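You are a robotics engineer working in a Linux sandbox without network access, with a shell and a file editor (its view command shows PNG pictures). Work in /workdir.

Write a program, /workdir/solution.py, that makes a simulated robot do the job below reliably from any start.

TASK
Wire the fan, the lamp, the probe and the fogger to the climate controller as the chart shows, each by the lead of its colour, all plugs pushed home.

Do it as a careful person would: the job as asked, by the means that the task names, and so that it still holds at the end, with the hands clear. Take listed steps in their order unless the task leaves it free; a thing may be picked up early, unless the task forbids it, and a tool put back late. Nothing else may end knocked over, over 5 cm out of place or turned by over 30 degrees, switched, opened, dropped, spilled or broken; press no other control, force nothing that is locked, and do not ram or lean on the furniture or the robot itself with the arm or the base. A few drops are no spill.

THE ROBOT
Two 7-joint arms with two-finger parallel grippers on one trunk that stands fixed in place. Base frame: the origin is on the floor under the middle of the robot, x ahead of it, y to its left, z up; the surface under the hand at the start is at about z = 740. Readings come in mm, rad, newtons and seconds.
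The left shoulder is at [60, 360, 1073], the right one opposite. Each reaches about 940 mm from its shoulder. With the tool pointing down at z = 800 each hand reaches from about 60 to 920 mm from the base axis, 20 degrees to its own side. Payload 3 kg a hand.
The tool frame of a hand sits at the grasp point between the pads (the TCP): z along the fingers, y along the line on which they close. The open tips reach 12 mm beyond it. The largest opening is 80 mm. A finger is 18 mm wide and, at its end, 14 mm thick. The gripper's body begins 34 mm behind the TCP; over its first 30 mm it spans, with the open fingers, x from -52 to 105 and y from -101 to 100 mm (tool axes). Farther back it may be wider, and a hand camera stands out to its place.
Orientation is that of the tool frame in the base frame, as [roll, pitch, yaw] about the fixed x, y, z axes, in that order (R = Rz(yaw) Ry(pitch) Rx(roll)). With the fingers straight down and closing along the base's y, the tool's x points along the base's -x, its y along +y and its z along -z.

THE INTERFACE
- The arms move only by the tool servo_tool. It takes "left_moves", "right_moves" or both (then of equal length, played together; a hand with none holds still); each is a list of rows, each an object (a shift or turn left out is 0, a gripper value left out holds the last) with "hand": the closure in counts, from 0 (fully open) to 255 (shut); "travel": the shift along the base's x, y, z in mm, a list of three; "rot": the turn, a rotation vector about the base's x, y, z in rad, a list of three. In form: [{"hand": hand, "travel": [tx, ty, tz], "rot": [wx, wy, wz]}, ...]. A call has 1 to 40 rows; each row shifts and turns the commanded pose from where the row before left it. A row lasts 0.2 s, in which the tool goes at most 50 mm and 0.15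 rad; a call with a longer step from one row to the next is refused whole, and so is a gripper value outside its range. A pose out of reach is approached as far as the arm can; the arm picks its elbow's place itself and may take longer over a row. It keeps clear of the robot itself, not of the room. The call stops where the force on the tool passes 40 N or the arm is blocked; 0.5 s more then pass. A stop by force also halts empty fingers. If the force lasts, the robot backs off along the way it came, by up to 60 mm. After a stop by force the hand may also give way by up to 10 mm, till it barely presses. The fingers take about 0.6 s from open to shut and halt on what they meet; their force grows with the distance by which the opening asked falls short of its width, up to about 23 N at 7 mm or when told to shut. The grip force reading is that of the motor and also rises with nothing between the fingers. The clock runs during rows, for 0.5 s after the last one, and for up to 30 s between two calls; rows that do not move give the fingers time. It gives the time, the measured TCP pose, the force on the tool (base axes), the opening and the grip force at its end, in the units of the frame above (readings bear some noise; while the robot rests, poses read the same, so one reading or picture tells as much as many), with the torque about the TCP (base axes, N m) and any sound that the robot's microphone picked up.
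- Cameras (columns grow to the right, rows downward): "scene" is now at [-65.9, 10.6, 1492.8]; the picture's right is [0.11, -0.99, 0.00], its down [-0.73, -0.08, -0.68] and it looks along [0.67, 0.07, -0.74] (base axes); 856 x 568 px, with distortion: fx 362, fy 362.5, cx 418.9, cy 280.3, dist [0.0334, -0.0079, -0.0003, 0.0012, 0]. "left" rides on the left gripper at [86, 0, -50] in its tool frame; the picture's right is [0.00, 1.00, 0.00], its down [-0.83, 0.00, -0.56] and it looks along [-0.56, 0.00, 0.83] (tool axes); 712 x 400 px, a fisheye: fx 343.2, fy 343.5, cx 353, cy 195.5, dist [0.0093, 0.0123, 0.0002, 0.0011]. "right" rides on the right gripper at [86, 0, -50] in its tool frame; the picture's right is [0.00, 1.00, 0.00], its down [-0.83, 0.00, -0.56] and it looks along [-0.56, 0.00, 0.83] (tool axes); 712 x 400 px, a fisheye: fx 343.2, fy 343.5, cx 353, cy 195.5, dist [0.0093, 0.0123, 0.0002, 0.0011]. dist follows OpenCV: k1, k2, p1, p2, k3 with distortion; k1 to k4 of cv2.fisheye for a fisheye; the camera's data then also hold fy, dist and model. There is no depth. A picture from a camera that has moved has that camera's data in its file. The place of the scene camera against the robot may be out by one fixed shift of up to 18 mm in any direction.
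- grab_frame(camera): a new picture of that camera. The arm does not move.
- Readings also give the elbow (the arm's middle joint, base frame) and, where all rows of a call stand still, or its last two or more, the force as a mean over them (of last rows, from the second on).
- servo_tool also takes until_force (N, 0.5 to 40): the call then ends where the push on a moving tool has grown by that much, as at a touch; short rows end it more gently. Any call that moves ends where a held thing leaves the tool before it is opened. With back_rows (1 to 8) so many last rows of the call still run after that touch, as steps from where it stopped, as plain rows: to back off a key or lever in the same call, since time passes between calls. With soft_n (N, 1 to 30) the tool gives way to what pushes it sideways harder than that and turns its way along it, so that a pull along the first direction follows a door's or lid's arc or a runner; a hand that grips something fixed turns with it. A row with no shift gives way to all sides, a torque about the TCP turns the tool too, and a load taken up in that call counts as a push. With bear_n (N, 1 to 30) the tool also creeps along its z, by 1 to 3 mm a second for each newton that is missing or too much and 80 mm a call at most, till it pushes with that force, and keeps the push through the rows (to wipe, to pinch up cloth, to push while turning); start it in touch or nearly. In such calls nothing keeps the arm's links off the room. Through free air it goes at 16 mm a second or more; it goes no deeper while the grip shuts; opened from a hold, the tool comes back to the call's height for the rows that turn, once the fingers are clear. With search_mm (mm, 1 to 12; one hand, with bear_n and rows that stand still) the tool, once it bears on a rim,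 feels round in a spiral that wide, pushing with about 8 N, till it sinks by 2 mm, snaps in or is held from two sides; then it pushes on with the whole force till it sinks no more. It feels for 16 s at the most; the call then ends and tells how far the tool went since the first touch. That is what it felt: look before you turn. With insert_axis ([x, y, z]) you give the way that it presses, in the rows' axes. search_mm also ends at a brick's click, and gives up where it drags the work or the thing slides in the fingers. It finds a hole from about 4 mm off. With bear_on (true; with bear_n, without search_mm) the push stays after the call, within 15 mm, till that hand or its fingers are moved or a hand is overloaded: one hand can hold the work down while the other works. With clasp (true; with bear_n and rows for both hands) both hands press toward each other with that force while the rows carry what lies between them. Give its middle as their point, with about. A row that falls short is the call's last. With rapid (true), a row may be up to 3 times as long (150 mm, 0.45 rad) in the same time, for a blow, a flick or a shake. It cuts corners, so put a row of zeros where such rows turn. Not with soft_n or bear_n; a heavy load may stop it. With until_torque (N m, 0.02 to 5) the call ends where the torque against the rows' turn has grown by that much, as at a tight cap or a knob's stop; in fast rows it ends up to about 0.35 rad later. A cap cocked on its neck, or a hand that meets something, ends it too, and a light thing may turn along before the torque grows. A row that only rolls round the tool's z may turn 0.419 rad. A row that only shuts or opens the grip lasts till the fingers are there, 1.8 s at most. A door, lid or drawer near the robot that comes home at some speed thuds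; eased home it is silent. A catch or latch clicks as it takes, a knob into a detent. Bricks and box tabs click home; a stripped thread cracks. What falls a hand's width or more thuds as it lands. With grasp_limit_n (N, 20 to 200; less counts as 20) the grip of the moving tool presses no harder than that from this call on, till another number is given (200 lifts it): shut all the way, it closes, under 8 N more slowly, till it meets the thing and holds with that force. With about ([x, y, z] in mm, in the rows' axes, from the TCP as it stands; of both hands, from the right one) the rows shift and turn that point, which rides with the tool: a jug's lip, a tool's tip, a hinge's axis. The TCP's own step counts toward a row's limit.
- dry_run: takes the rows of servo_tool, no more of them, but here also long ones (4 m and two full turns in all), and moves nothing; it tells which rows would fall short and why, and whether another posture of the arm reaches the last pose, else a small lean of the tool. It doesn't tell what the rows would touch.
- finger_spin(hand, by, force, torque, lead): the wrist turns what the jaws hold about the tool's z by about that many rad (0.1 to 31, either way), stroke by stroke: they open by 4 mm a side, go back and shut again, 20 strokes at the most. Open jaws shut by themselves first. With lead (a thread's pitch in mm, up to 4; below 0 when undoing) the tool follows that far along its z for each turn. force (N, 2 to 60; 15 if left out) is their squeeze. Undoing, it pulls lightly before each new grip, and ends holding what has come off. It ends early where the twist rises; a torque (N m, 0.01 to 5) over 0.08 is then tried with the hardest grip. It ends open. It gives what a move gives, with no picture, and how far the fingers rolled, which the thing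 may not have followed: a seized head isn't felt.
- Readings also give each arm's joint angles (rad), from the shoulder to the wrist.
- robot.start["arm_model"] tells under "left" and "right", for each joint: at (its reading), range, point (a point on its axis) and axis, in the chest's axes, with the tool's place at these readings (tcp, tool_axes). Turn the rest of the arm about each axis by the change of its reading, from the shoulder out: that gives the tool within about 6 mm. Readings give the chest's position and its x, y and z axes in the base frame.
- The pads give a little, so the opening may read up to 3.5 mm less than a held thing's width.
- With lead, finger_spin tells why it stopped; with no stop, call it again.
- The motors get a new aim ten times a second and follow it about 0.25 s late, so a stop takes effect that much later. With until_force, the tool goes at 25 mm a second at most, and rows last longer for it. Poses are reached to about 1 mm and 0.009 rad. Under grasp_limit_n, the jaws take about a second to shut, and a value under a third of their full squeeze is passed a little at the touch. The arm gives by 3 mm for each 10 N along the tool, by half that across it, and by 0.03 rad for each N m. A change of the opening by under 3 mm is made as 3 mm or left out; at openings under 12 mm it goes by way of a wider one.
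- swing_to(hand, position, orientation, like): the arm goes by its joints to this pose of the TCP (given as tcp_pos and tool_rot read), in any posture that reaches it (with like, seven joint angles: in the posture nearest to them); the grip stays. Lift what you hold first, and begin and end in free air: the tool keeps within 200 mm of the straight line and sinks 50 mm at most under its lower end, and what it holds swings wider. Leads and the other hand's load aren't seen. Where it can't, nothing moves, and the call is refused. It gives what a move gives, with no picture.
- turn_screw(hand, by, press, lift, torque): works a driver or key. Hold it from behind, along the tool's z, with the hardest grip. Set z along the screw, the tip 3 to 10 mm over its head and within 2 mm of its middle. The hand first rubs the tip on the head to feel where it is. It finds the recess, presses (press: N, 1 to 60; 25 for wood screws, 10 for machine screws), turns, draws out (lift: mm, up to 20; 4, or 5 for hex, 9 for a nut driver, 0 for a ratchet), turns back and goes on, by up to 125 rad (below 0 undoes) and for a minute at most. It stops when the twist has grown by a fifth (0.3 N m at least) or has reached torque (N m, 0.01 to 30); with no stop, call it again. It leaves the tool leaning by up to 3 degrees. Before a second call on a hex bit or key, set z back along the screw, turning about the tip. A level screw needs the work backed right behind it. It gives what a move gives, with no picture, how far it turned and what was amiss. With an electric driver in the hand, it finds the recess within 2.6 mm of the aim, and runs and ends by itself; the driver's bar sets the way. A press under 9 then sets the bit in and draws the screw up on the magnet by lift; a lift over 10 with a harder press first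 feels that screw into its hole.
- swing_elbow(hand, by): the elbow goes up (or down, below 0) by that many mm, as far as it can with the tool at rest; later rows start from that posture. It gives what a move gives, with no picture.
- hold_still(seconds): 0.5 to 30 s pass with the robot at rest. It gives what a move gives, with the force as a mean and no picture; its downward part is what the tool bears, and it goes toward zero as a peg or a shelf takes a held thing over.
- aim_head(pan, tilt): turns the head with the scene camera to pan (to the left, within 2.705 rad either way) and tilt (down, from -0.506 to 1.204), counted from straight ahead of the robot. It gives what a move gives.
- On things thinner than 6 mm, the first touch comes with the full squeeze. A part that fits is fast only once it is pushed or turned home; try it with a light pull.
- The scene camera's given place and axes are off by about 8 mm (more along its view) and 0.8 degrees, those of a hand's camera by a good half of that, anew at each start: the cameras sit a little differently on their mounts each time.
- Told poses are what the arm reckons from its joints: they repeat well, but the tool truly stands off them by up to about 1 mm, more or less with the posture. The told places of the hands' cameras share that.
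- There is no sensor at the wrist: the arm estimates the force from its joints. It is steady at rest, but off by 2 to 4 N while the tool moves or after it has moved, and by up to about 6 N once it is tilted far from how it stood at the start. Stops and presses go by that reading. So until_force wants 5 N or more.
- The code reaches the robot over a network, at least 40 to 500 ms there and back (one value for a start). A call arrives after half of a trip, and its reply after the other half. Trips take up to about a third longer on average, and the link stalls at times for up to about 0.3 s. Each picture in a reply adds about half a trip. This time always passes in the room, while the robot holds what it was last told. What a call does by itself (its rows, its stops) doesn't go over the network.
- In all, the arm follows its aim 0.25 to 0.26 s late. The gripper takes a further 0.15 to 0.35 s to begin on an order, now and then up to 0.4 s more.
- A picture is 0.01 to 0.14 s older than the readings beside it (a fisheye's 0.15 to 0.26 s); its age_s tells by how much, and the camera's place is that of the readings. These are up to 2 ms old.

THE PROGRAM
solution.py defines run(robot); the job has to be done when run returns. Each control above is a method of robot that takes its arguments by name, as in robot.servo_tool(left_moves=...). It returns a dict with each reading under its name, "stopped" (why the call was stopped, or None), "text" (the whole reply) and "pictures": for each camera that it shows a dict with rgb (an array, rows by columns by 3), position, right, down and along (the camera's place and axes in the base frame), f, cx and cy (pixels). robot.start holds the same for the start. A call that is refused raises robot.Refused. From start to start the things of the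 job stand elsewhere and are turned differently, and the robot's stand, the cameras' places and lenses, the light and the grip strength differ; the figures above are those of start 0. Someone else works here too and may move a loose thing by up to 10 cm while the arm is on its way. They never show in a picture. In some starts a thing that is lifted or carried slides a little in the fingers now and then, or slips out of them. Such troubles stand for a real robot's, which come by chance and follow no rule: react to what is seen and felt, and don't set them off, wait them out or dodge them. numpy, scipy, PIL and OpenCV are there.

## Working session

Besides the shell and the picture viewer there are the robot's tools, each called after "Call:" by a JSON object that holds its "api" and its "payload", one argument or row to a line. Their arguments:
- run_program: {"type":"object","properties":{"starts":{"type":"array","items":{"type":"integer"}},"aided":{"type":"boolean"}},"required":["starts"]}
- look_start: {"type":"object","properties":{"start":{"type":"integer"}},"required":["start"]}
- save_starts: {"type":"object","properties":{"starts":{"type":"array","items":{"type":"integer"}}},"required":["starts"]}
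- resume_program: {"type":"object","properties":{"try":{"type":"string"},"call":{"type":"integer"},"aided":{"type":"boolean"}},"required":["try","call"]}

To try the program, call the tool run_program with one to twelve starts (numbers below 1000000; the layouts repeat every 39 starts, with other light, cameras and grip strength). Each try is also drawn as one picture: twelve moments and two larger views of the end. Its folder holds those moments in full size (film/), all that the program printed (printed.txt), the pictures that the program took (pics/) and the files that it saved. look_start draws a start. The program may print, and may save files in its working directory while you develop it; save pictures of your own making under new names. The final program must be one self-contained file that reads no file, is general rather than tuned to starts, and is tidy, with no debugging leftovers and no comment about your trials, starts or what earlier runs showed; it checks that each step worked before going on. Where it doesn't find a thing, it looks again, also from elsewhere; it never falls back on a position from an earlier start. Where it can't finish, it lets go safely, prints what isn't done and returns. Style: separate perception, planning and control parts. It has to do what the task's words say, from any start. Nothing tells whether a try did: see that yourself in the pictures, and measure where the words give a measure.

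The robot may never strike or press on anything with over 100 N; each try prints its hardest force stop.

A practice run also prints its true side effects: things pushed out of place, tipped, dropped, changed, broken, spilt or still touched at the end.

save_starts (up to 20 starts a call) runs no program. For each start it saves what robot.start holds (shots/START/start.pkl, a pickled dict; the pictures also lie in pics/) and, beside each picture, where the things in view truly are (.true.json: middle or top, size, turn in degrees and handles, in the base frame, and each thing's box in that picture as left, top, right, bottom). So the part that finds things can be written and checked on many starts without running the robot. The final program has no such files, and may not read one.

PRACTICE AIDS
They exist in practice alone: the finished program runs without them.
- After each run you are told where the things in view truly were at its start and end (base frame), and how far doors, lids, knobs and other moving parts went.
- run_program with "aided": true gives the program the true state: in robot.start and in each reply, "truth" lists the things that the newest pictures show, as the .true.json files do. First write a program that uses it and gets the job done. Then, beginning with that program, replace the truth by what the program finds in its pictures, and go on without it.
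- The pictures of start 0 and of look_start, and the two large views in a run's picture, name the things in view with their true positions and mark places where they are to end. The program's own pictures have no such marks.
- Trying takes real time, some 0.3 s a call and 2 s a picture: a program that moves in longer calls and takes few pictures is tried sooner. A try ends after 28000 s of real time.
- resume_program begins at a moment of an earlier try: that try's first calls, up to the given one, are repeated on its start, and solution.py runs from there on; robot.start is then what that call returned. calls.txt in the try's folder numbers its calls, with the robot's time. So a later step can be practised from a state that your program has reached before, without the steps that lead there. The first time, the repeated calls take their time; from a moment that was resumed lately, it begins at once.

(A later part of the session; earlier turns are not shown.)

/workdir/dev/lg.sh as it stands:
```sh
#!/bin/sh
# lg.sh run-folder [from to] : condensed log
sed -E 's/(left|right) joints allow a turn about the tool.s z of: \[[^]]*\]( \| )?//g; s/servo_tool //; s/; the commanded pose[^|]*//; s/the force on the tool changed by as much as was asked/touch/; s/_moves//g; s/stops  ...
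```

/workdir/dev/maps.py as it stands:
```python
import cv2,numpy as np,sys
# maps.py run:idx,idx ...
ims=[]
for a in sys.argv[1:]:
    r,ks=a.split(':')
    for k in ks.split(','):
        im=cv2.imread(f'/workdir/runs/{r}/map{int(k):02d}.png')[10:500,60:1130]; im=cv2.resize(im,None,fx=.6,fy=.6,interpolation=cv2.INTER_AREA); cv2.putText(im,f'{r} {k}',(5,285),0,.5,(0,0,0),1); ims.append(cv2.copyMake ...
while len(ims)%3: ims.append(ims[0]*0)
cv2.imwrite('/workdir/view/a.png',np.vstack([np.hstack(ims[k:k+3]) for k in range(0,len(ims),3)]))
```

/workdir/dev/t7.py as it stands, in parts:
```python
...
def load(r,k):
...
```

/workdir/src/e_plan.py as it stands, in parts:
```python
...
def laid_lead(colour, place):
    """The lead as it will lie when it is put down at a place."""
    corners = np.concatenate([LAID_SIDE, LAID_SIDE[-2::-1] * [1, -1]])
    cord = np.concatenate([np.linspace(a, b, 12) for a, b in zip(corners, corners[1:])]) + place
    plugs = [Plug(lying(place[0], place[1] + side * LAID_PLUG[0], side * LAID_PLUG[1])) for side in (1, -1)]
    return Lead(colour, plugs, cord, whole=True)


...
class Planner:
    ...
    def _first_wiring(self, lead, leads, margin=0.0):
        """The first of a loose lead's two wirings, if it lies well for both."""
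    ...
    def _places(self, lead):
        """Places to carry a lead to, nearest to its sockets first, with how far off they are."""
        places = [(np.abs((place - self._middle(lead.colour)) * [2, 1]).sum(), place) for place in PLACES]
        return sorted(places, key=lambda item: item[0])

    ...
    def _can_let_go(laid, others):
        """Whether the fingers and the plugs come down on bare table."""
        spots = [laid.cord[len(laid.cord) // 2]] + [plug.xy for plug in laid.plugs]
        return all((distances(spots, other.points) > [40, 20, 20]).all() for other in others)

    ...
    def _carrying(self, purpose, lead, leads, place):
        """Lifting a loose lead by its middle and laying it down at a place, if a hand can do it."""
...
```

Call:
{"api": "run_program", "payload": {
  "starts": [24,25,57,52,40,41,42,44,45,49,50,51],
  "aided": true
}}

```text
start 24: the program ran to its end; ended at 653 s after 332 calls; force stops 0; side effects: none; picture: runs/023_start24/film.png
truly, at the start (base frame, mm): blue lead middle [507.0, -172.0, 743.0]; blue plug middle [635.0, -138.0, 747.0], turned -102.0 degrees; blue plug middle [609.0, -255.0, 747.0], turned -102.0 degrees; yellow lead middle [565.0, 14.0, 744.0]; yellow plug middle [672.0, 82.0, 747.0], turned -85.0 degrees; yellow plug middle [694.0, -36.0, 747.0], turned -88.0 degrees; green lead middle [579.0, 298.0, 743.0]; green plug middle [708.0, 337.0, 747.0], turned -100.0 degrees; green plug middle [687.0, 218.0, 747.0], turned -100.0 degrees; red lead middle [616.0, -53.0, 743.0]; red plug middle [736.0, 1.0, 747.0], turned -93.0 degrees; red plug middle [731.0, -119.0, 747.0], turned -93.0 degrees
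truly, at the end (base frame, mm): blue lead middle [653.0, 156.0, 755.0]; blue plug middle [771.0, 215.0, 772.0], turned -90.0 degrees; blue plug middle [771.0, 106.0, 772.0], turned -90.0 degrees; yellow lead middle [669.0, 193.0, 754.0]; yellow plug middle [771.0, 325.0, 772.0], turned -90.0 degrees; yellow plug middle [771.0, 62.0, 772.0], turned -90.0 degrees; green lead middle [668.0, -114.0, 757.0]; green plug middle [773.0, 18.0, 772.0], turned -90.0 degrees; green plug middle [773.0, -245.0, 772.0], turned -90.0 degrees; red lead middle [655.0, -82.0, 753.0]; red plug middle [771.0, -26.0, 772.0], turned -90.0 degrees; red plug middle [771.0, -135.0, 772.0], turned -90.0 degrees
blue lead, bring: stopped in row 4 (left hand): the held thing left the tool; the commanded pose is now the measured one
All four leads are wired.
pG bY wY wY bB wR wR wB wB pG bG wG wG n | elbow 421 swings 1 [(123, 'left the tool')]

start 25: the program ran to its end; ended at 587 s after 332 calls; force stops 0; side effects: none; picture: runs/023_start25/film.png
truly, at the start (base frame, mm): blue lead middle [506.0, -283.0, 743.0]; blue plug middle [565.0, -164.0, 747.0], turned -53.0 degrees; blue plug middle [637.0, -260.0, 747.0], turned -53.0 degrees; yellow lead middle [580.0, 199.0, 743.0]; yellow plug middle [712.0, 186.0, 747.0], turned -123.0 degrees; yellow plug middle [647.0, 85.0, 747.0], turned -123.0 degrees; green lead middle [469.0, 267.0, 744.0]; green plug middle [575.0, 349.0, 747.0], turned -79.0 degrees; green plug middle [598.0, 231.0, 747.0], turned -79.0 degrees; red lead middle [510.0, -82.0, 743.0]; red plug middle [590.0, 24.0, 747.0], turned -64.0 degrees; red plug middle [642.0, -85.0, 747.0], turned -64.0 degrees
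truly, at the end (base frame, mm): blue lead middle [604.0, 164.0, 755.0]; blue plug middle [721.0, 215.0, 772.0], turned -90.0 degrees; blue plug middle [721.0, 106.0, 772.0], turned -90.0 degrees; yellow lead middle [619.0, 193.0, 754.0]; yellow plug middle [721.0, 325.0, 772.0], turned -90.0 degrees; yellow plug middle [721.0, 62.0, 772.0], turned -90.0 degrees; green lead middle [618.0, -113.0, 757.0]; green plug middle [723.0, 18.0, 772.0], turned -90.0 degrees; green plug middle [723.0, -245.0, 772.0], turned -90.0 degrees; red lead middle [605.0, -88.0, 753.0]; red plug middle [721.0, -26.0, 772.0], turned -90.0 degrees; red plug middle [721.0, -135.0, 772.0], turned -90.0 degrees
All four leads are wired.
bR wR wR pG bY wY wY pB wG wG bB wB wB n | elbow 413 swings 1 []

start 57: the program ran to its end; ended at 589 s after 351 calls; force stops 0; side effects: none; picture: runs/023_start57/film.png
truly, at the start (base frame, mm): blue lead middle [622.0, -171.0, 744.0]; blue plug middle [753.0, -164.0, 747.0], turned -114.0 degrees; blue plug middle [706.0, -275.0, 747.0], turned -114.0 degrees; yellow lead middle [618.0, 88.0, 743.0]; yellow plug middle [720.0, 171.0, 747.0], turned -79.0 degrees; yellow plug middle [746.0, 54.0, 747.0], turned -78.0 degrees; green lead middle [535.0, 175.0, 744.0]; green plug middle [650.0, 245.0, 747.0], turned -86.0 degrees; green plug middle [659.0, 124.0, 747.0], turned -83.0 degrees; red lead middle [607.0, -111.0, 743.0]; red plug middle [690.0, -4.0, 747.0], turned -63.0 degrees; red plug middle [733.0, -110.0, 747.0], turned -57.0 degrees
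truly, at the end (base frame, mm): blue lead middle [654.0, 164.0, 754.0]; blue plug middle [771.0, 215.0, 772.0], turned -90.0 degrees; blue plug middle [771.0, 106.0, 771.0], turned -90.0 degrees; yellow lead middle [669.0, 193.0, 754.0]; yellow plug middle [771.0, 325.0, 772.0], turned -90.0 degrees; yellow plug middle [771.0, 62.0, 772.0], turned -90.0 degrees; green lead middle [668.0, -115.0, 757.0]; green plug middle [773.0, 18.0, 772.0], turned -90.0 degrees; green plug middle [773.0, -245.0, 772.0], turned -90.0 degrees; red lead middle [654.0, -81.0, 753.0]; red plug middle [771.0, -26.0, 772.0], turned -90.0 degrees; red plug middle [771.0, -135.0, 772.0], turned -90.0 degrees
All four leads are wired.
pG wY wY pR pB bR wR wR bG wG wG bB wB wB n | elbow 427 swings 3 []

start 52: the program ran to its end; ended at 640 s after 334 calls; force stops 0; side effects: none; picture: runs/023_start52/film.png
truly, at the start (base frame, mm): blue lead middle [535.0, -52.0, 744.0]; blue plug middle [649.0, 15.0, 747.0], turned -86.0 degrees; blue plug middle [657.0, -105.0, 747.0], turned -87.0 degrees; yellow lead middle [564.0, 156.0, 743.0]; yellow plug middle [680.0, 218.0, 747.0], turned -89.0 degrees; yellow plug middle [683.0, 98.0, 747.0], turned -89.0 degrees; green lead middle [648.0, 380.0, 743.0]; green plug middle [765.0, 446.0, 747.0], turned -87.0 degrees; green plug middle [771.0, 326.0, 747.0], turned -87.0 degrees; red lead middle [591.0, -116.0, 743.0]; red plug middle [694.0, -34.0, 747.0], turned -79.0 degrees; red plug middle [718.0, -151.0, 747.0], turned -79.0 degrees; stock orchid middle [886.0, -434.0, 858.0], turned -70.0 degrees
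truly, at the end (base frame, mm): blue lead middle [604.0, 213.0, 755.0]; blue plug middle [721.0, 265.0, 772.0], turned -90.0 degrees; blue plug middle [721.0, 156.0, 772.0], turned -90.0 degrees; yellow lead middle [619.0, 244.0, 753.0]; yellow plug middle [721.0, 375.0, 772.0], turned -90.0 degrees; yellow plug middle [721.0, 112.0, 772.0], turned -90.0 degrees; green lead middle [618.0, -65.0, 758.0]; green plug middle [723.0, 68.0, 772.0], turned -89.0 degrees; green plug middle [723.0, -195.0, 772.0], turned -90.0 degrees; red lead middle [604.0, -28.0, 753.0]; red plug middle [721.0, 24.0, 772.0], turned -90.0 degrees; red plug middle [721.0, -86.0, 772.0], turned -89.0 degrees
All four leads are wired.
pG wY wY bB wB wB bR wR wR pG bG wG wG n | elbow 413 swings 1 []

start 40: the program ran to its end; ended at 588 s after 363 calls; force stops 0; side effects: none; picture: runs/023_start40/film.png
truly, at the start (base frame, mm): blue lead middle [543.0, -139.0, 743.0]; blue plug middle [675.0, -130.0, 747.0], turned -113.0 degrees; blue plug middle [629.0, -240.0, 747.0], turned -113.0 degrees; yellow lead middle [551.0, 68.0, 744.0]; yellow plug middle [669.0, 127.0, 747.0], turned -91.0 degrees; yellow plug middle [668.0, 6.0, 747.0], turned -91.0 degrees; green lead middle [644.0, 386.0, 743.0]; green plug middle [762.0, 449.0, 747.0], turned -88.0 degrees; green plug middle [765.0, 329.0, 747.0], turned -88.0 degrees; red lead middle [585.0, 165.0, 743.0]; red plug middle [714.0, 193.0, 747.0], turned -105.0 degrees; red plug middle [683.0, 77.0, 747.0], turned -105.0 degrees
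truly, at the end (base frame, mm): blue lead middle [654.0, 206.0, 752.0]; blue plug middle [770.0, 265.0, 771.0], turned -90.0 degrees; blue plug middle [770.0, 156.0, 771.0], turned -90.0 degrees; yellow lead middle [668.0, 244.0, 757.0]; yellow plug middle [771.0, 375.0, 772.0], turned -90.0 degrees; yellow plug middle [771.0, 112.0, 772.0], turned -90.0 degrees; green lead middle [667.0, -65.0, 757.0]; green plug middle [773.0, 68.0, 771.0], turned -90.0 degrees; green plug middle [773.0, -195.0, 772.0], turned -90.0 degrees; red lead middle [655.0, -33.0, 753.0]; red plug middle [771.0, 24.0, 772.0], turned -90.0 degrees; red plug middle [771.0, -85.0, 772.0], turned -90.0 degrees
All four leads are wired.
pY wR dR wR bB wB wB pG bY wY wY bG wG wG n | elbow 452 swings 2 []

start 41: the program ran to its end; ended at 735 s after 339 calls; force stops 0; side effects: none; picture: runs/023_start41/film.png
truly, at the start (base frame, mm): blue lead middle [464.0, -251.0, 743.0]; blue plug middle [547.0, -148.0, 747.0], turned -66.0 degrees; blue plug middle [596.0, -257.0, 747.0], turned -66.0 degrees; yellow lead middle [600.0, 234.0, 743.0]; yellow plug middle [735.0, 269.0, 747.0], turned -109.0 degrees; yellow plug middle [696.0, 155.0, 747.0], turned -109.0 degrees; green lead middle [551.0, 359.0, 743.0]; green plug middle [673.0, 414.0, 747.0], turned -92.0 degrees; green plug middle [669.0, 294.0, 747.0], turned -92.0 degrees; red lead middle [595.0, -124.0, 743.0]; red plug middle [673.0, -83.0, 747.0], turned -65.0 degrees; red plug middle [724.0, -191.0, 747.0], turned -65.0 degrees
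truly, at the end (base frame, mm): blue lead middle [604.0, 157.0, 754.0]; blue plug middle [721.0, 215.0, 771.0], turned -90.0 degrees; blue plug middle [721.0, 106.0, 772.0], turned -90.0 degrees; yellow lead middle [619.0, 185.0, 754.0]; yellow plug middle [721.0, 325.0, 772.0], turned -90.0 degrees; yellow plug middle [721.0, 62.0, 772.0], turned -90.0 degrees; green lead middle [618.0, -114.0, 754.0]; green plug middle [723.0, 18.0, 772.0], turned -90.0 degrees; green plug middle [723.0, -245.0, 772.0], turned -90.0 degrees; red lead middle [631.0, -27.0, 754.0]; red plug middle [721.0, -26.0, 772.0], turned -90.0 degrees; red plug middle [721.0, -135.0, 772.0], turned -90.0 degrees
All four leads are wired.
pB bR wR wR pG wG wG bY wY wY bB wB wB n | elbow 451 swings 3 []

start 42: the program ran to its end; ended at 578 s after 334 calls; force stops 0; side effects: none; picture: runs/023_start42/film.png
truly, at the start (base frame, mm): blue lead middle [577.0, -224.0, 743.0]; blue plug middle [652.0, -116.0, 747.0], turned -62.0 degrees; blue plug middle [709.0, -221.0, 747.0], turned -62.0 degrees; yellow lead middle [521.0, 154.0, 743.0]; yellow plug middle [608.0, 254.0, 747.0], turned -68.0 degrees; yellow plug middle [653.0, 142.0, 747.0], turned -68.0 degrees; green lead middle [547.0, 405.0, 743.0]; green plug middle [678.0, 433.0, 747.0], turned -104.0 degrees; green plug middle [648.0, 317.0, 747.0], turned -104.0 degrees; red lead middle [532.0, -34.0, 743.0]; red plug middle [590.0, 84.0, 747.0], turned -53.0 degrees; red plug middle [662.0, -12.0, 747.0], turned -53.0 degrees
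truly, at the end (base frame, mm): blue lead middle [604.0, 214.0, 755.0]; blue plug middle [721.0, 265.0, 772.0], turned -90.0 degrees; blue plug middle [721.0, 156.0, 772.0], turned -90.0 degrees; yellow lead middle [619.0, 244.0, 754.0]; yellow plug middle [721.0, 375.0, 772.0], turned -90.0 degrees; yellow plug middle [721.0, 112.0, 772.0], turned -90.0 degrees; green lead middle [618.0, -65.0, 757.0]; green plug middle [723.0, 68.0, 771.0], turned -90.0 degrees; green plug middle [723.0, -195.0, 772.0], turned -90.0 degrees; red lead middle [605.0, -34.0, 752.0]; red plug middle [721.0, 24.0, 772.0], turned -90.0 degrees; red plug middle [720.0, -85.0, 771.0], turned -89.0 degrees
All four leads are wired.
pY wR wR pG wY wY pB bG wG wG bB wB wB n | elbow 452 swings 2 []

start 44: the program ran to its end; ended at 737 s after 386 calls; force stops 0; side effects: none; picture: runs/023_start44/film.png
truly, at the start (base frame, mm): blue lead middle [596.0, -100.0, 743.0]; blue plug middle [725.0, -73.0, 747.0], turned -105.0 degrees; blue plug middle [694.0, -189.0, 747.0], turned -105.0 degrees; yellow lead middle [514.0, 68.0, 743.0]; yellow plug middle [605.0, 164.0, 747.0], turned -72.0 degrees; yellow plug middle [644.0, 50.0, 747.0], turned -73.0 degrees; green lead middle [593.0, 423.0, 743.0]; green plug middle [726.0, 405.0, 747.0], turned -124.0 degrees; green plug middle [659.0, 306.0, 747.0], turned -124.0 degrees; red lead middle [554.0, 71.0, 744.0]; red plug middle [683.0, 105.0, 747.0], turned -105.0 degrees; red plug middle [653.0, -15.0, 747.0], turned -99.0 degrees
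truly, at the end (base frame, mm): blue lead middle [604.0, 156.0, 753.0]; blue plug middle [721.0, 215.0, 772.0], turned -90.0 degrees; blue plug middle [721.0, 106.0, 772.0], turned -90.0 degrees; yellow lead middle [618.0, 194.0, 758.0]; yellow plug middle [721.0, 325.0, 772.0], turned -90.0 degrees; yellow plug middle [721.0, 62.0, 772.0], turned -90.0 degrees; green lead middle [618.0, -114.0, 757.0]; green plug middle [723.0, 18.0, 772.0], turned -91.0 degrees; green plug middle [723.0, -245.0, 772.0], turned -90.0 degrees; red lead middle [604.0, -82.0, 753.0]; red plug middle [721.0, -26.0, 772.0], turned -91.0 degrees; red plug middle [721.0, -135.0, 772.0], turned -90.0 degrees
All four leads are wired.
pB bR wR wR pY bB wB wB pG pY bY wY wY bG wG wG n | elbow 419 swings 2 []

start 45: the program ran to its end; ended at 849 s after 450 calls; force stops 0; side effects: none; picture: runs/023_start45/film.png
truly, at the start (base frame, mm): blue lead middle [436.0, -154.0, 743.0]; blue plug middle [567.0, -139.0, 747.0], turned -110.0 degrees; blue plug middle [526.0, -251.0, 747.0], turned -110.0 degrees; yellow lead middle [516.0, 66.0, 744.0]; yellow plug middle [589.0, 176.0, 747.0], turned -60.0 degrees; yellow plug middle [648.0, 72.0, 747.0], turned -60.0 degrees; green lead middle [581.0, 179.0, 743.0]; green plug middle [685.0, 264.0, 747.0], turned -77.0 degrees; green plug middle [712.0, 148.0, 747.0], turned -77.0 degrees; red lead middle [529.0, -102.0, 744.0]; red plug middle [590.0, 15.0, 747.0], turned -56.0 degrees; red plug middle [657.0, -85.0, 747.0], turned -56.0 degrees; stock orchid middle [886.0, -484.0, 858.0], turned -70.0 degrees
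truly, at the end (base frame, mm): blue lead middle [604.0, 163.0, 755.0]; blue plug middle [721.0, 215.0, 772.0], turned -90.0 degrees; blue plug middle [721.0, 106.0, 772.0], turned -90.0 degrees; yellow lead middle [619.0, 194.0, 754.0]; yellow plug middle [721.0, 325.0, 772.0], turned -90.0 degrees; yellow plug middle [721.0, 62.0, 772.0], turned -90.0 degrees; green lead middle [617.0, -114.0, 765.0]; green plug middle [723.0, 18.0, 772.0], turned -90.0 degrees; green plug middle [723.0, -245.0, 772.0], turned -90.0 degrees; red lead middle [611.0, -105.0, 767.0]; red plug middle [718.0, -27.0, 773.0], turned -88.0 degrees; red plug middle [721.0, -135.0, 772.0], turned -90.0 degrees
All four leads are wired.
pY pG wY wY pR pB bR wR wR bG bB wB wB wG mG mR+ wR mG wG n | elbow 411 swings 2 [(348, 'pop')]

start 49: the program ran to its end; ended at 523 s after 320 calls; force stops 0; side effects: none; picture: runs/023_start49/film.png
truly, at the start (base frame, mm): blue lead middle [521.0, -129.0, 744.0]; blue plug middle [633.0, -55.0, 747.0], turned -83.0 degrees; blue plug middle [643.0, -174.0, 747.0], turned -83.0 degrees; yellow lead middle [498.0, 156.0, 743.0]; yellow plug middle [622.0, 201.0, 747.0], turned -96.0 degrees; yellow plug middle [608.0, 82.0, 747.0], turned -97.0 degrees; green lead middle [517.0, 202.0, 744.0]; green plug middle [643.0, 253.0, 747.0], turned -95.0 degrees; green plug middle [630.0, 133.0, 747.0], turned -97.0 degrees; red lead middle [540.0, -16.0, 743.0]; red plug middle [671.0, 6.0, 747.0], turned -107.0 degrees; red plug middle [633.0, -109.0, 747.0], turned -103.0 degrees
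truly, at the end (base frame, mm): blue lead middle [604.0, 163.0, 755.0]; blue plug middle [721.0, 215.0, 772.0], turned -90.0 degrees; blue plug middle [721.0, 106.0, 772.0], turned -90.0 degrees; yellow lead middle [619.0, 193.0, 754.0]; yellow plug middle [721.0, 325.0, 772.0], turned -89.0 degrees; yellow plug middle [721.0, 62.0, 772.0], turned -90.0 degrees; green lead middle [618.0, -116.0, 758.0]; green plug middle [723.0, 18.0, 772.0], turned -90.0 degrees; green plug middle [722.0, -245.0, 772.0], turned -90.0 degrees; red lead middle [605.0, -83.0, 753.0]; red plug middle [721.0, -26.0, 772.0], turned -90.0 degrees; red plug middle [721.0, -135.0, 772.0], turned -90.0 degrees
All four leads are wired.
pB wR wR bG wY wY bG wG wG bB wB wB n | elbow 415 swings 2 []

start 50: the program ran to its end; ended at 799 s after 382 calls; force stops 0; side effects: none; picture: runs/023_start50/film.png
truly, at the start (base frame, mm): blue lead middle [604.0, -275.0, 743.0]; blue plug middle [682.0, -168.0, 747.0], turned -63.0 degrees; blue plug middle [737.0, -275.0, 747.0], turned -63.0 degrees; yellow lead middle [630.0, 150.0, 743.0]; yellow plug middle [761.0, 162.0, 747.0], turned -112.0 degrees; yellow plug middle [717.0, 51.0, 747.0], turned -112.0 degrees; green lead middle [513.0, 260.0, 743.0]; green plug middle [647.0, 267.0, 747.0], turned -113.0 degrees; green plug middle [599.0, 157.0, 747.0], turned -113.0 degrees; red lead middle [629.0, -105.0, 743.0]; red plug middle [731.0, -24.0, 747.0], turned -76.0 degrees; red plug middle [759.0, -141.0, 747.0], turned -76.0 degrees
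truly, at the end (base frame, mm): blue lead middle [654.0, 164.0, 755.0]; blue plug middle [771.0, 215.0, 772.0], turned -90.0 degrees; blue plug middle [771.0, 106.0, 772.0], turned -90.0 degrees; yellow lead middle [669.0, 194.0, 753.0]; yellow plug middle [771.0, 325.0, 772.0], turned -90.0 degrees; yellow plug middle [771.0, 62.0, 772.0], turned -90.0 degrees; green lead middle [668.0, -114.0, 758.0]; green plug middle [773.0, 18.0, 772.0], turned -90.0 degrees; green plug middle [773.0, -245.0, 772.0], turned -90.0 degrees; red lead middle [654.0, -76.0, 753.0]; red plug middle [771.0, -26.0, 772.0], turned -90.0 degrees; red plug middle [771.0, -135.0, 772.0], turned -90.0 degrees
All four leads are wired.
bR bR pB wR wR pG bY wY wY pB bG wG wG bB wB wB n | elbow 433 swings 1 []

start 51: the program ran to its end; ended at 657 s after 371 calls; force stops 0; side effects: none; picture: runs/023_start51/film.png
truly, at the start (base frame, mm): blue lead middle [526.0, -148.0, 743.0]; blue plug middle [608.0, -44.0, 747.0], turned -64.0 degrees; blue plug middle [658.0, -152.0, 747.0], turned -65.0 degrees; yellow lead middle [504.0, 102.0, 744.0]; yellow plug middle [618.0, 165.0, 747.0], turned -86.0 degrees; yellow plug middle [626.0, 45.0, 747.0], turned -89.0 degrees; green lead middle [546.0, 304.0, 743.0]; green plug middle [641.0, 398.0, 747.0], turned -72.0 degrees; green plug middle [678.0, 284.0, 747.0], turned -72.0 degrees; red lead middle [573.0, 3.0, 743.0]; red plug middle [660.0, 99.0, 747.0], turned -71.0 degrees; red plug middle [706.0, -12.0, 747.0], turned -69.0 degrees
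truly, at the end (base frame, mm): blue lead middle [604.0, 157.0, 753.0]; blue plug middle [721.0, 215.0, 772.0], turned -90.0 degrees; blue plug middle [721.0, 106.0, 772.0], turned -90.0 degrees; yellow lead middle [618.0, 194.0, 757.0]; yellow plug middle [721.0, 325.0, 772.0], turned -90.0 degrees; yellow plug middle [720.0, 62.0, 771.0], turned -90.0 degrees; green lead middle [618.0, -115.0, 758.0]; green plug middle [723.0, 18.0, 772.0], turned -90.0 degrees; green plug middle [723.0, -245.0, 772.0], turned -89.0 degrees; red lead middle [604.0, -77.0, 753.0]; red plug middle [721.0, -26.0, 772.0], turned -90.0 degrees; red plug middle [721.0, -135.0, 772.0], turned -90.0 degrees
All four leads are wired.
pY pB bR wR wR bB wB wB pG bY wY wY bG wG wG n | elbow 429 swings 2 []
```

```bash
cd /workdir && W=230 dev/lg.sh 023_start45 310 452 | sed -E 's/E[lr]\[[^]]*\]J\[[^]]*\]//g' | grep -v grab | grep -vE "'left': [0-9]+, 'right'"; python dev/maps.py 023_start45:9,10,13,14,15,16,17,18,19
```

```text
## [14] call 314 views 4 plan 0.2s wire right green [ -97.3 -322.6] -0 -> -287 | r20 y20 g02w b20
## over -0.6 -0.2 -1.9 -1.0 -1.4 -1.0
315 617.1 {'right': 14} ([595.9, -279.9, 817.8], [-1.1, 1.4, 1.5], 24.4)   
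## near green (array([-0.6,  0.5,  0. ]), 3.0, 0.63) err [-2.8 -1.2  0.  -3.3]
317 619.6 {'right': 6} ([627.7, -280.5, 814.7], [-2.0, 1.8, 2.5], 24.4)   
318 621.1 {'right': 4} ([627.5, -281.5, 773.7], [-1.4, 2.8, 3.9], 24.4)   
319 623.5 {'right': 8, 'until_force': 8.0} ([628.1, -281.0, 755.9], [-1.4, 1.4, 4.1], 24.4)   
320 624.8 {'right': 1} ([628.1, -281.0, 755.9], [-1.4, 1.4, 4.1], 13.3)   
## taken green [ 6.  -0.3 -0.8] [5.1] nominal err [-2.4 -0.5 -0.1 -1.4]
322 627.8 {'right': 9} ([686.3, -245.3, 781.2], [-1.2, 2.7, 3.5], 13.3)   
## slide green [1.4 0.2 0.2] [-5.6] nominal err [-2.2 -0.3  0.2 -1.2]
324 629.4 {'right': 2} ([689.3, -244.9, 780.9], [-2.5, 1.7, 1.8], 13.3)   
325 632.4 {'right': 13, 'until_force': 8.0} ([705.1, -246.0, 780.9], [-2.8, 1.8, 2.1], 13.3)  STOP stopped in row 11 (right hand): touch
326 633.3 {'right': 1} ([705.6, -246.0, 781.1], [-13.2, 0.9, 4.7], 13.3)   
327 634.2 {'right': 1} ([709.7, -245.8, 781.0], [-11.5, 0.3, 4.3], 13.3)   heard: snap
328 635.2 {'right': 1} ([710.8, -245.4, 780.9], [-19.6, -0.7, 5.3], 13.3)   
329 636.1 {'right': 1} ([710.8, -245.3, 780.8], [-26.6, -0.9, 8.5], 13.3)   
330 637.0 {'right': 1} ([710.8, -245.3, 780.7], [-5.4, 0.1, 1.5], 13.3)   
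331 638.3 {'right': 1} ([711.8, -245.3, 781.5], [-2.8, 1.2, 2.9], 24.4)   
332 639.4 {'right': 1} ([699.2, -246.0, 792.7], [-1.0, 1.1, 1.9], 24.4)   
333 641.7 {'right': 8} ([680.2, -244.7, 843.3], [-0.5, 1.5, 0.8], 24.4)   
## seat green -287 [-0.5 -0.5 -0. ] true [-1.5 -0.5  0.2 -0.2]
335 644.6 {'right': 9} ([582.6, -158.4, 1039.9], [-0.2, 1.6, 1.4], 24.4)   
## [15] call 341 views 4 plan 0.0s move right green [-115.5 -181.3] 6 grip 0 -> [-135.    -4.7] 0 | r20 y20 g11 b20
## over -0.4 -0.3 -1.2 -0.6 -0.5 -1.1 -0.5
342 657.5 {'right': 17} ([579.0, -143.6, 815.9], [-1.1, 1.4, 1.4], 24.1)   
## near green (array([-0.2,  0.1,  0. ]), -3.0, 0.78) err [-2.  -0.2  0.   0.2]
344 659.6 {'right': 3} ([616.1, -139.3, 815.5], [-1.6, 1.8, 1.6], 24.1)   
345 660.9 {'right': 3} ([616.1, -139.7, 776.0], [-1.5, 1.9, 2.5], 24.1)   
346 663.2 {'right': 8, 'until_force': 8.0} ([616.9, -139.8, 758.7], [0.0, 2.5, 3.5], 24.1)   
347 669.0 {'right': 1} ([617.1, -139.8, 758.9], [0.5, 2.3, 3.5], 14.8)   
348 672.3 {'right': 13} ([596.6, 37.0, 815.1], [-0.9, 0.0, 1.9], 14.8)   heard: pop
349 673.6 {'right': 3} ([596.8, 37.2, 776.2], [0.1, 1.9, 2.0], 14.8)   
350 675.9 {'right': 8, 'until_force': 8.0} ([597.1, 36.8, 758.9], [-1.1, 2.1, 2.5], 14.8)   
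351 677.6 {'right': 1} ([597.1, 36.9, 758.6], [-0.8, 1.9, 2.7], 24.1)   
352 681.3 {'right': 14} ([583.1, -157.9, 1040.4], [0.6, 1.7, 0.3], 24.1)   
359 694.6 {'right': 17} ([679.4, -135.8, 841.7], [-0.2, 1.5, 2.8], 79.5)   
361 697.7 {'right': 9} ([583.4, -158.1, 1040.5], [-0.7, 2.7, 3.2], 79.5)   
## [16] call 362 views 5 plan 0.0s move right red [-60.6 -71.5] -8 grip 2 -> [ -95.  -177.4] 0 | r11<g y20 g11 b20
## over 2.3 -1.4 -0.1 3.3 -1.2 -0.2
363 708.3 {'right': 20} ([634.1, -23.4, 816.4], [0.2, 1.3, 0.9], 24.1)   
## near red (array([0.2, 0.6, 0. ]), -2.1, 0.76) err [-0.3 -0.4  0.   0.3]
365 710.9 {'right': 6} ([671.4, -29.0, 815.0], [-2.7, 2.4, 2.3], 24.1)   
366 712.3 {'right': 3} ([672.1, -28.4, 779.1], [-2.6, 1.4, 3.2], 24.1)   
367 714.6 {'right': 8, 'until_force': 8.0} ([670.3, -29.1, 760.1], [-0.7, 1.6, 2.7], 24.1)   
368 716.0 {'right': 1} ([671.3, -29.2, 760.4], [-2.1, 2.5, 2.5], 13.3)   
369 718.7 {'right': 10} ([636.8, -135.7, 814.9], [-0.7, 4.2, 2.2], 13.3)   
370 720.0 {'right': 3} ([636.5, -135.6, 779.4], [-2.1, 1.3, 3.4], 13.3)   
371 722.3 {'right': 8, 'until_force': 8.0} ([636.3, -135.7, 761.8], [-2.5, 2.2, 5.0], 13.3)   
372 723.7 {'right': 1} ([636.2, -135.6, 760.7], [-2.3, 2.4, 3.1], 24.1)   
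373 726.8 {'right': 11} ([583.9, -158.3, 1041.1], [-0.2, 2.4, 1.1], 24.1)   
## [17] call 379 views 4 plan 0.0s wire right red [ -74.1 -204.7] -4 -> -177 | r11 y20 g11 b20
## over -3.6 -1.3 -0.5 -0.5 -0.9 -0.3
380 740.0 {'right': 17} ([620.1, -160.2, 817.1], [-0.1, 1.7, 1.1], 24.1)   
## near red (array([0.4, 0.1, 0. ]), -1.0, 0.8) err [-1.  -1.1  0.  -0.3]
382 742.5 {'right': 6} ([653.1, -161.9, 815.6], [-3.0, 1.4, 3.2], 24.1)   
383 744.0 {'right': 4} ([652.7, -163.2, 774.3], [-1.9, 1.2, 2.5], 24.1)   
384 746.4 {'right': 8, 'until_force': 8.0} ([652.7, -161.7, 755.7], [-1.2, 1.3, 3.1], 24.1)   
385 747.7 {'right': 1} ([652.7, -161.9, 755.6], [-1.1, 1.4, 3.0], 13.3)   
## taken red [ 5.9 -0.5  0.1] [-0.3] nominal err [-0.8 -0.7 -0.4 -0.4]
387 750.5 {'right': 8} ([685.4, -135.8, 780.9], [-1.9, 2.1, 3.9], 13.3)   
## slide red [ 0.3  0.  -0. ] [-0.1] nominal err [-1.1  0.2 -0.1 -0.2]
389 752.1 {'right': 2} ([689.8, -134.5, 780.8], [-1.7, 0.0, 3.4], 13.3)   
390 755.2 {'right': 13, 'until_force': 8.0} ([706.3, -135.4, 780.4], [0.6, 2.6, 1.5], 13.3)  STOP stopped in row 12 (right hand): touch
391 756.2 {'right': 1} ([706.2, -135.5, 780.6], [-8.7, 2.0, 2.5], 13.3)   
392 757.2 {'right': 1} ([709.2, -135.4, 780.5], [-11.9, 1.1, 5.3], 13.3)   
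393 758.2 {'right': 1} ([712.1, -135.4, 780.5], [-15.1, 0.6, 4.7], 13.3)   heard: snap
394 759.1 {'right': 1} ([712.1, -135.4, 780.5], [-24.7, -2.1, 6.5], 13.3)   
395 760.0 {'right': 1} ([712.1, -135.5, 780.4], [-0.6, 3.0, 1.2], 13.3)   
396 761.6 {'right': 1} ([711.9, -136.2, 780.9], [-0.7, 1.1, 1.9], 24.4)   
397 762.5 {'right': 1} ([700.6, -136.6, 792.6], [-0.1, 1.8, 2.6], 24.4)   
398 764.9 {'right': 8} ([678.4, -134.4, 842.7], [-1.2, 1.0, 0.3], 24.4)   
## seat red -177 [ 0.   0.  -0.2] true [-1.7 -0.9  0.1 -0.2]
400 767.7 {'right': 9} ([584.0, -158.6, 1040.5], [1.1, 2.3, 2.0], 24.4)   
## [18] call 406 views 4 plan 0.0s move right green [-168.4 -153.8] 48 grip 0 -> [-95.  -34.7] 0 | r20 y20 g11 b20
## over -2.8 -0.4 -1.2 -0.1 -0.7 -0.9 -0.1
407 780.5 {'right': 17} ([538.6, -140.8, 817.4], [-0.9, 1.4, 2.3], 24.4)   
## near green (array([0.5, 0.1, 0. ]), 1.0, 0.8) err [-1.7 -0.2  0.  -0.1]
409 782.6 {'right': 3} ([563.6, -113.8, 815.1], [-1.0, 0.8, 1.9], 24.4)   
410 784.0 {'right': 3} ([565.1, -112.7, 775.5], [-1.0, 1.6, 1.6], 24.4)   
411 786.3 {'right': 8, 'until_force': 8.0} ([564.3, -114.7, 758.5], [-0.9, 1.9, 2.5], 24.4)   
412 787.6 {'right': 1} ([564.3, -114.8, 758.5], [-0.9, 2.0, 2.4], 13.3)   
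413 790.7 {'right': 12} ([636.4, 8.5, 814.6], [-1.7, 1.5, 2.2], 13.3)   
414 792.3 {'right': 3} ([637.7, 6.7, 775.9], [-1.0, 0.9, 1.3], 13.3)   
415 794.6 {'right': 8, 'until_force': 8.0} ([636.8, 6.7, 759.2], [-0.8, 1.0, 2.3], 13.3)   
416 795.9 {'right': 1} ([636.9, 6.4, 758.8], [-1.3, 0.9, 2.1], 24.4)   
417 799.3 {'right': 13} ([582.5, -157.7, 1039.9], [0.4, 3.1, 0.8], 24.1)   
## [19] call 423 views 4 plan 0.0s wire right green [-93.5 -35.8] 35 -> -25 | r20 y20 g11 b20
## over -3.2 0.0 -1.1 -0.9 -0.2 -1.0 -0.7
424 813.8 {'right': 20} ([607.7, -16.0, 816.2], [-0.8, 1.4, 1.7], 24.4)   
## near green (array([-0.1, -0.1,  0. ]), -3.3, 0.76) err [-2.2 -0.   0.   2.3]
426 816.4 {'right': 6} ([634.7, 1.2, 815.3], [-2.4, 2.1, 2.4], 24.4)   
427 817.9 {'right': 4} ([634.2, 1.8, 774.1], [-1.8, 1.5, 1.6], 24.4)   
428 820.2 {'right': 8, 'until_force': 8.0} ([633.7, 2.0, 755.7], [-2.5, 2.0, 3.6], 24.4)   
429 821.5 {'right': 1} ([633.7, 2.1, 755.7], [-2.4, 2.0, 3.4], 13.3)   
## taken green [ 9.2  0.3 -0.2] [-0.7] nominal err [-2.9 -0.6 -0.3 -0.7]
431 825.0 {'right': 11} ([686.5, 16.5, 781.3], [-2.3, 1.9, 2.5], 13.3)   
## slide green [-1.7 -1.   0.3] [-0.4] nominal err [-3.  -0.5 -0.7 -1.2]
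433 826.5 {'right': 2} ([690.8, 17.0, 781.4], [-2.7, 1.2, 2.0], 13.3)   
434 829.4 {'right': 13, 'until_force': 8.0} ([705.2, 17.7, 780.0], [-2.7, 3.0, 2.6], 13.3)  STOP stopped in row 11 (right hand): touch
435 830.3 {'right': 1} ([705.8, 17.7, 780.2], [-12.7, -0.7, 3.3], 13.3)   
436 831.2 {'right': 1} ([709.6, 17.7, 780.2], [-11.2, -0.9, 2.7], 13.3)   heard: snap
437 832.2 {'right': 1} ([711.1, 18.1, 780.3], [-19.8, -3.3, 4.9], 13.3)   
438 833.1 {'right': 1} ([711.1, 18.2, 780.4], [-25.2, -4.9, 5.8], 13.3)   
439 834.0 {'right': 1} ([711.0, 18.0, 780.2], [-5.7, 1.7, 0.8], 13.3)   
440 835.3 {'right': 1} ([712.0, 18.0, 781.3], [-2.6, 2.3, 2.5], 24.4)   
441 836.3 {'right': 1} ([700.5, 17.8, 793.1], [-0.9, 0.5, 2.4], 24.4)   
442 838.6 {'right': 8} ([679.4, 17.4, 842.3], [-1.4, 1.8, 0.3], 24.4)   
## seat green -25 [-0.7  0.5 -0.2] true [-0.9 -1.2  0.2 -0.2]
444 841.9 {'right': 11} ([583.5, -158.4, 1040.6], [0.4, 1.7, 1.4], 24.4)   
## [20] call 450 views 4 plan 0.0s none | r20 y20 g20 b20
## over -3.3 -0.2 -1.9 -0.9 -1.4 -0.7 -1.9 -1.4
## !! All four leads are wired.
```

View /workdir/view/a.png

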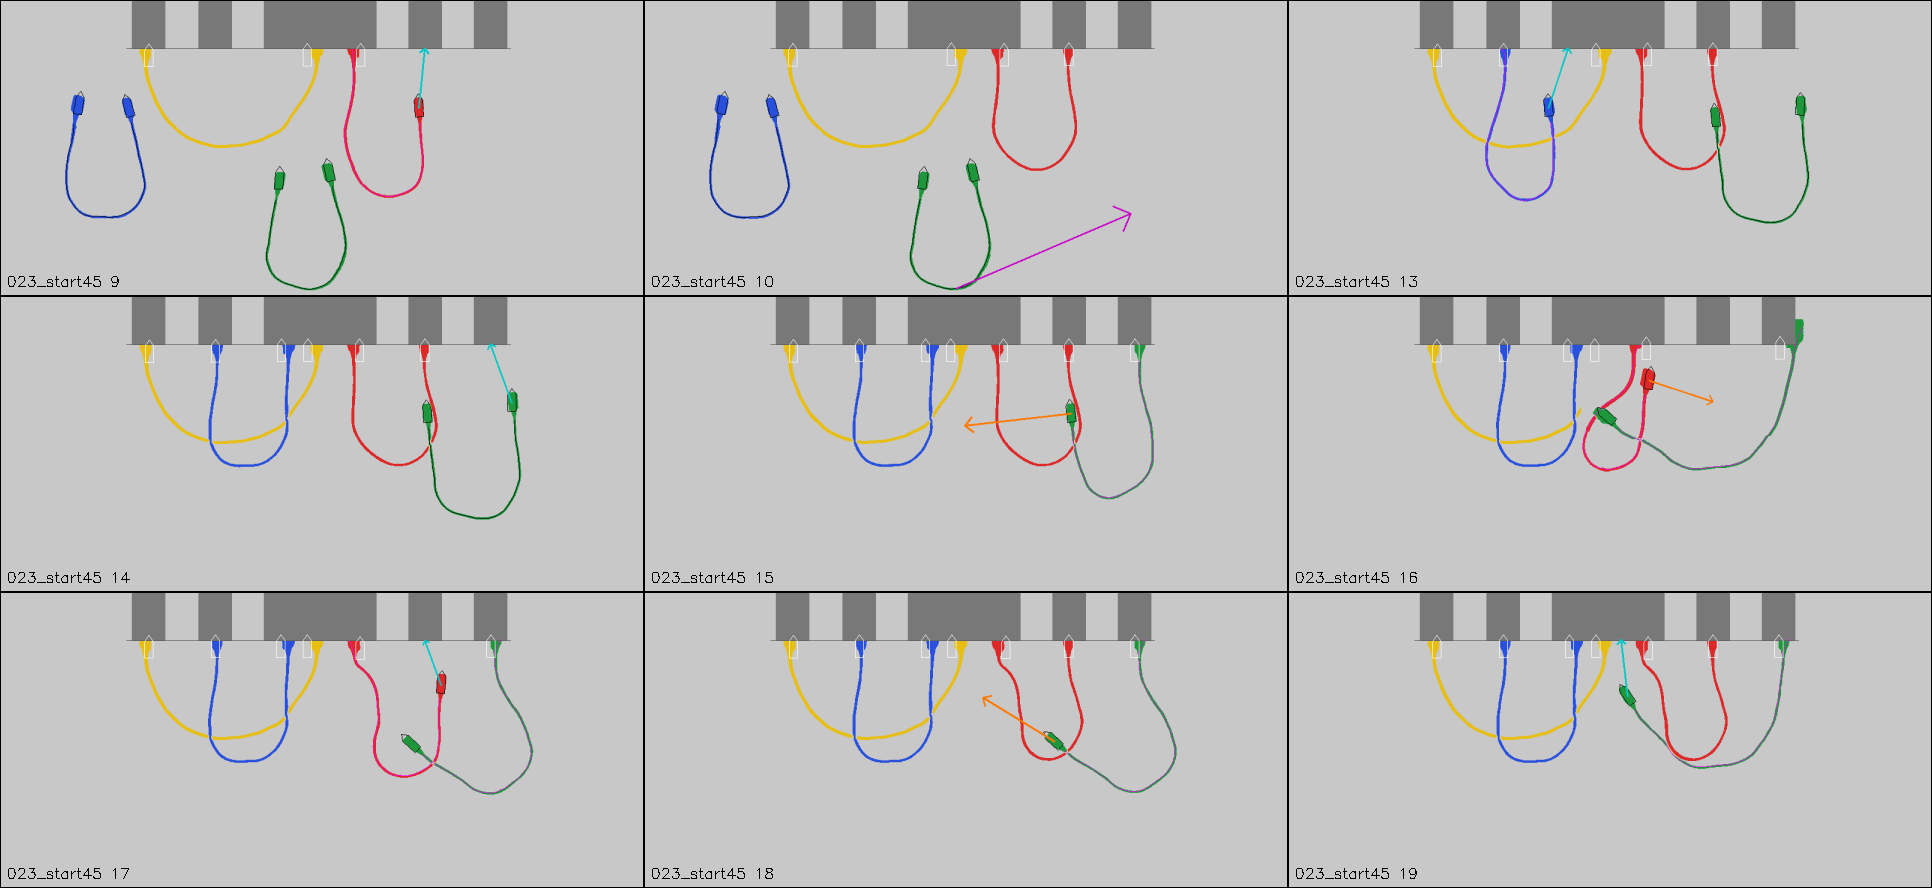

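```bash
cd /workdir && V=1 python dev/t7.py 023_start45:14; cat > /tmp/x.py <<'E'
exec(open('/workdir/dev/t7.py').read().split("if __name__")[0])
d,views,pl,tg,arms,table,leads=load('023_start45',14)
g=next(l for l in leads if l.colour=='green'); wired=[o for o in leads if o.seated]
print(dict(pl.tries))
for c,place in pl._places(g):
    laid=laid_lead('green',place)
    a,b=pl._can_let_go(laid,wired),pl._first_wiring(laid,wired,margin=12.0)
    if a and b: print(place,bool(pl._carrying('bring',g,leads,place)))
E
python /tmp/x.py; grep -h "^[0-9]* [0-9.]* servo_tool {'[a-z]*_moves': 1} " runs/02[023]_*/log.txt | grep -oE "\], [0-9.]+\)" | tr -d '], )' | awk '$1>8&&$1<20' | sort -n | uniq -c | awk '{printf "%s:%s ",$2,$1}'; echo; W=250 dev/lg.sh 023_start24 112 135 | sed -E 's/E[lr]\[[^]]*\]J\[[^]]*\]//g' | grep -v grab
```

```text
red False set() [(array([-14.7, -68.7]), 0, True), (array([ -14.6, -177.7]), 0, True)]
yellow False set() [(array([-16.1, 281.8]), 0, True), (array([-15. ,  17.7]), 0, True)]
green True set() [(array([-115.9, -181.6]), 5, False), (array([ -97.3, -322.6]), 0, False)]
   dev True fit False {'left': [0.64, 0.81, 0.71], 'right': [0.86, 0.41, 0.32]}
   dev True fit True {'left': [-1.0, -0.18, -1.0], 'right': [0.79, 0.34, 0.24]}
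blue False set() [(array([-15.1, 171.1]), 0, True), (array([-15. ,  61.7]), 0, True)]
023_start45:14 ('wire', 'right', 'green', array([ -97.3, -322.6]), -287) 0.2
{}
12.9:29 13.0:79 13.1:82 13.2:320 13.3:673 13.4:85 13.5:109 13.6:2 14.8:1 
113 227.3 {'left': 11, 'right': 11} ([449.6, 499.4, 1039.5], [0.5, 0.0, 2.7], 80.0) ([449.4, -500.2, 1039.4], [-0.1, 1.2, 0.3], 80.0)    
## [5] call 115 views 4 plan 0.4s bring left blue [-342.7 -199. ] -> [-276.  160.] | r02w y20 g02w b02w
## over -0.0 0.0
116 237.7 {'left': 24} ([441.5, -156.5, 823.0], [0.4, -0.7, 1.6], 24.2)   
118 239.9 {'left': 4} ([440.3, -155.3, 770.6], [-0.4, -0.9, 1.5], 24.2)   
119 242.4 {'left': 8, 'until_force': 8.0} ([440.1, -156.3, 753.1], [-0.4, -0.8, 1.1], 24.2)   
120 243.8 {'left': 1} ([440.3, -156.3, 753.4], [0.8, -0.4, 1.9], 2.9)   
121 252.7 {'left': 40} ([710.7, 202.3, 990.2], [-0.2, -0.6, 0.9], 1.7)   
122 255.6 hold_still {'seconds': 2.0}  
123 257.1 {'left': 22} ([692.8, 202.1, 951.4], [0.2, 0.5, 2.1], 0.0)  STOP stopped in row 4 (left hand): the held thing left the tool
## !! blue lead, bring: stopped in row 4 (left hand): the held thing left the tool
124 258.4 {'left': 1} ([693.0, 202.2, 951.5], [0.4, 0.3, 1.9], 24.0)   
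125 262.9 {'left': 18} ([633.8, 242.8, 1039.9], [2.7, -0.7, 0.4], 24.0)   
126 266.2 {'left': 11, 'right': 11} ([634.4, 242.6, 1040.7], [2.7, 0.5, 0.3], 80.0) ([634.0, -157.5, 1040.2], [-1.6, -0.4, 0.1], 80.0)    
129 270.6 {'left': 11, 'right': 11} ([450.8, 499.7, 1039.7], [1.3, -1.7, 1.3], 80.0) ([449.7, -499.5, 1040.2], [-0.7, 1.3, -0.1], 80.0)    
## [6] call 131 views 4 plan 0.2s wire right red [ -54.7 -161.5] 0 -> -178 | r02w y20 g02w b02w
## over 0.2 -0.4
132 279.5 {'right': 19} ([690.1, -118.7, 816.8], [-0.8, -0.9, -0.9], 24.2)   
## near red (array([-0.6,  0.3,  0. ]), -2.7, 0.8) err [-2.1 -0.   0.   0.3]
134 282.4 {'right': 6} ([721.5, -119.0, 815.1], [0.1, -1.1, -0.7], 24.2)   
135 284.1 {'right': 4} ([721.3, -118.7, 773.5], [-0.4, -0.2, -0.3], 24.2)   
```

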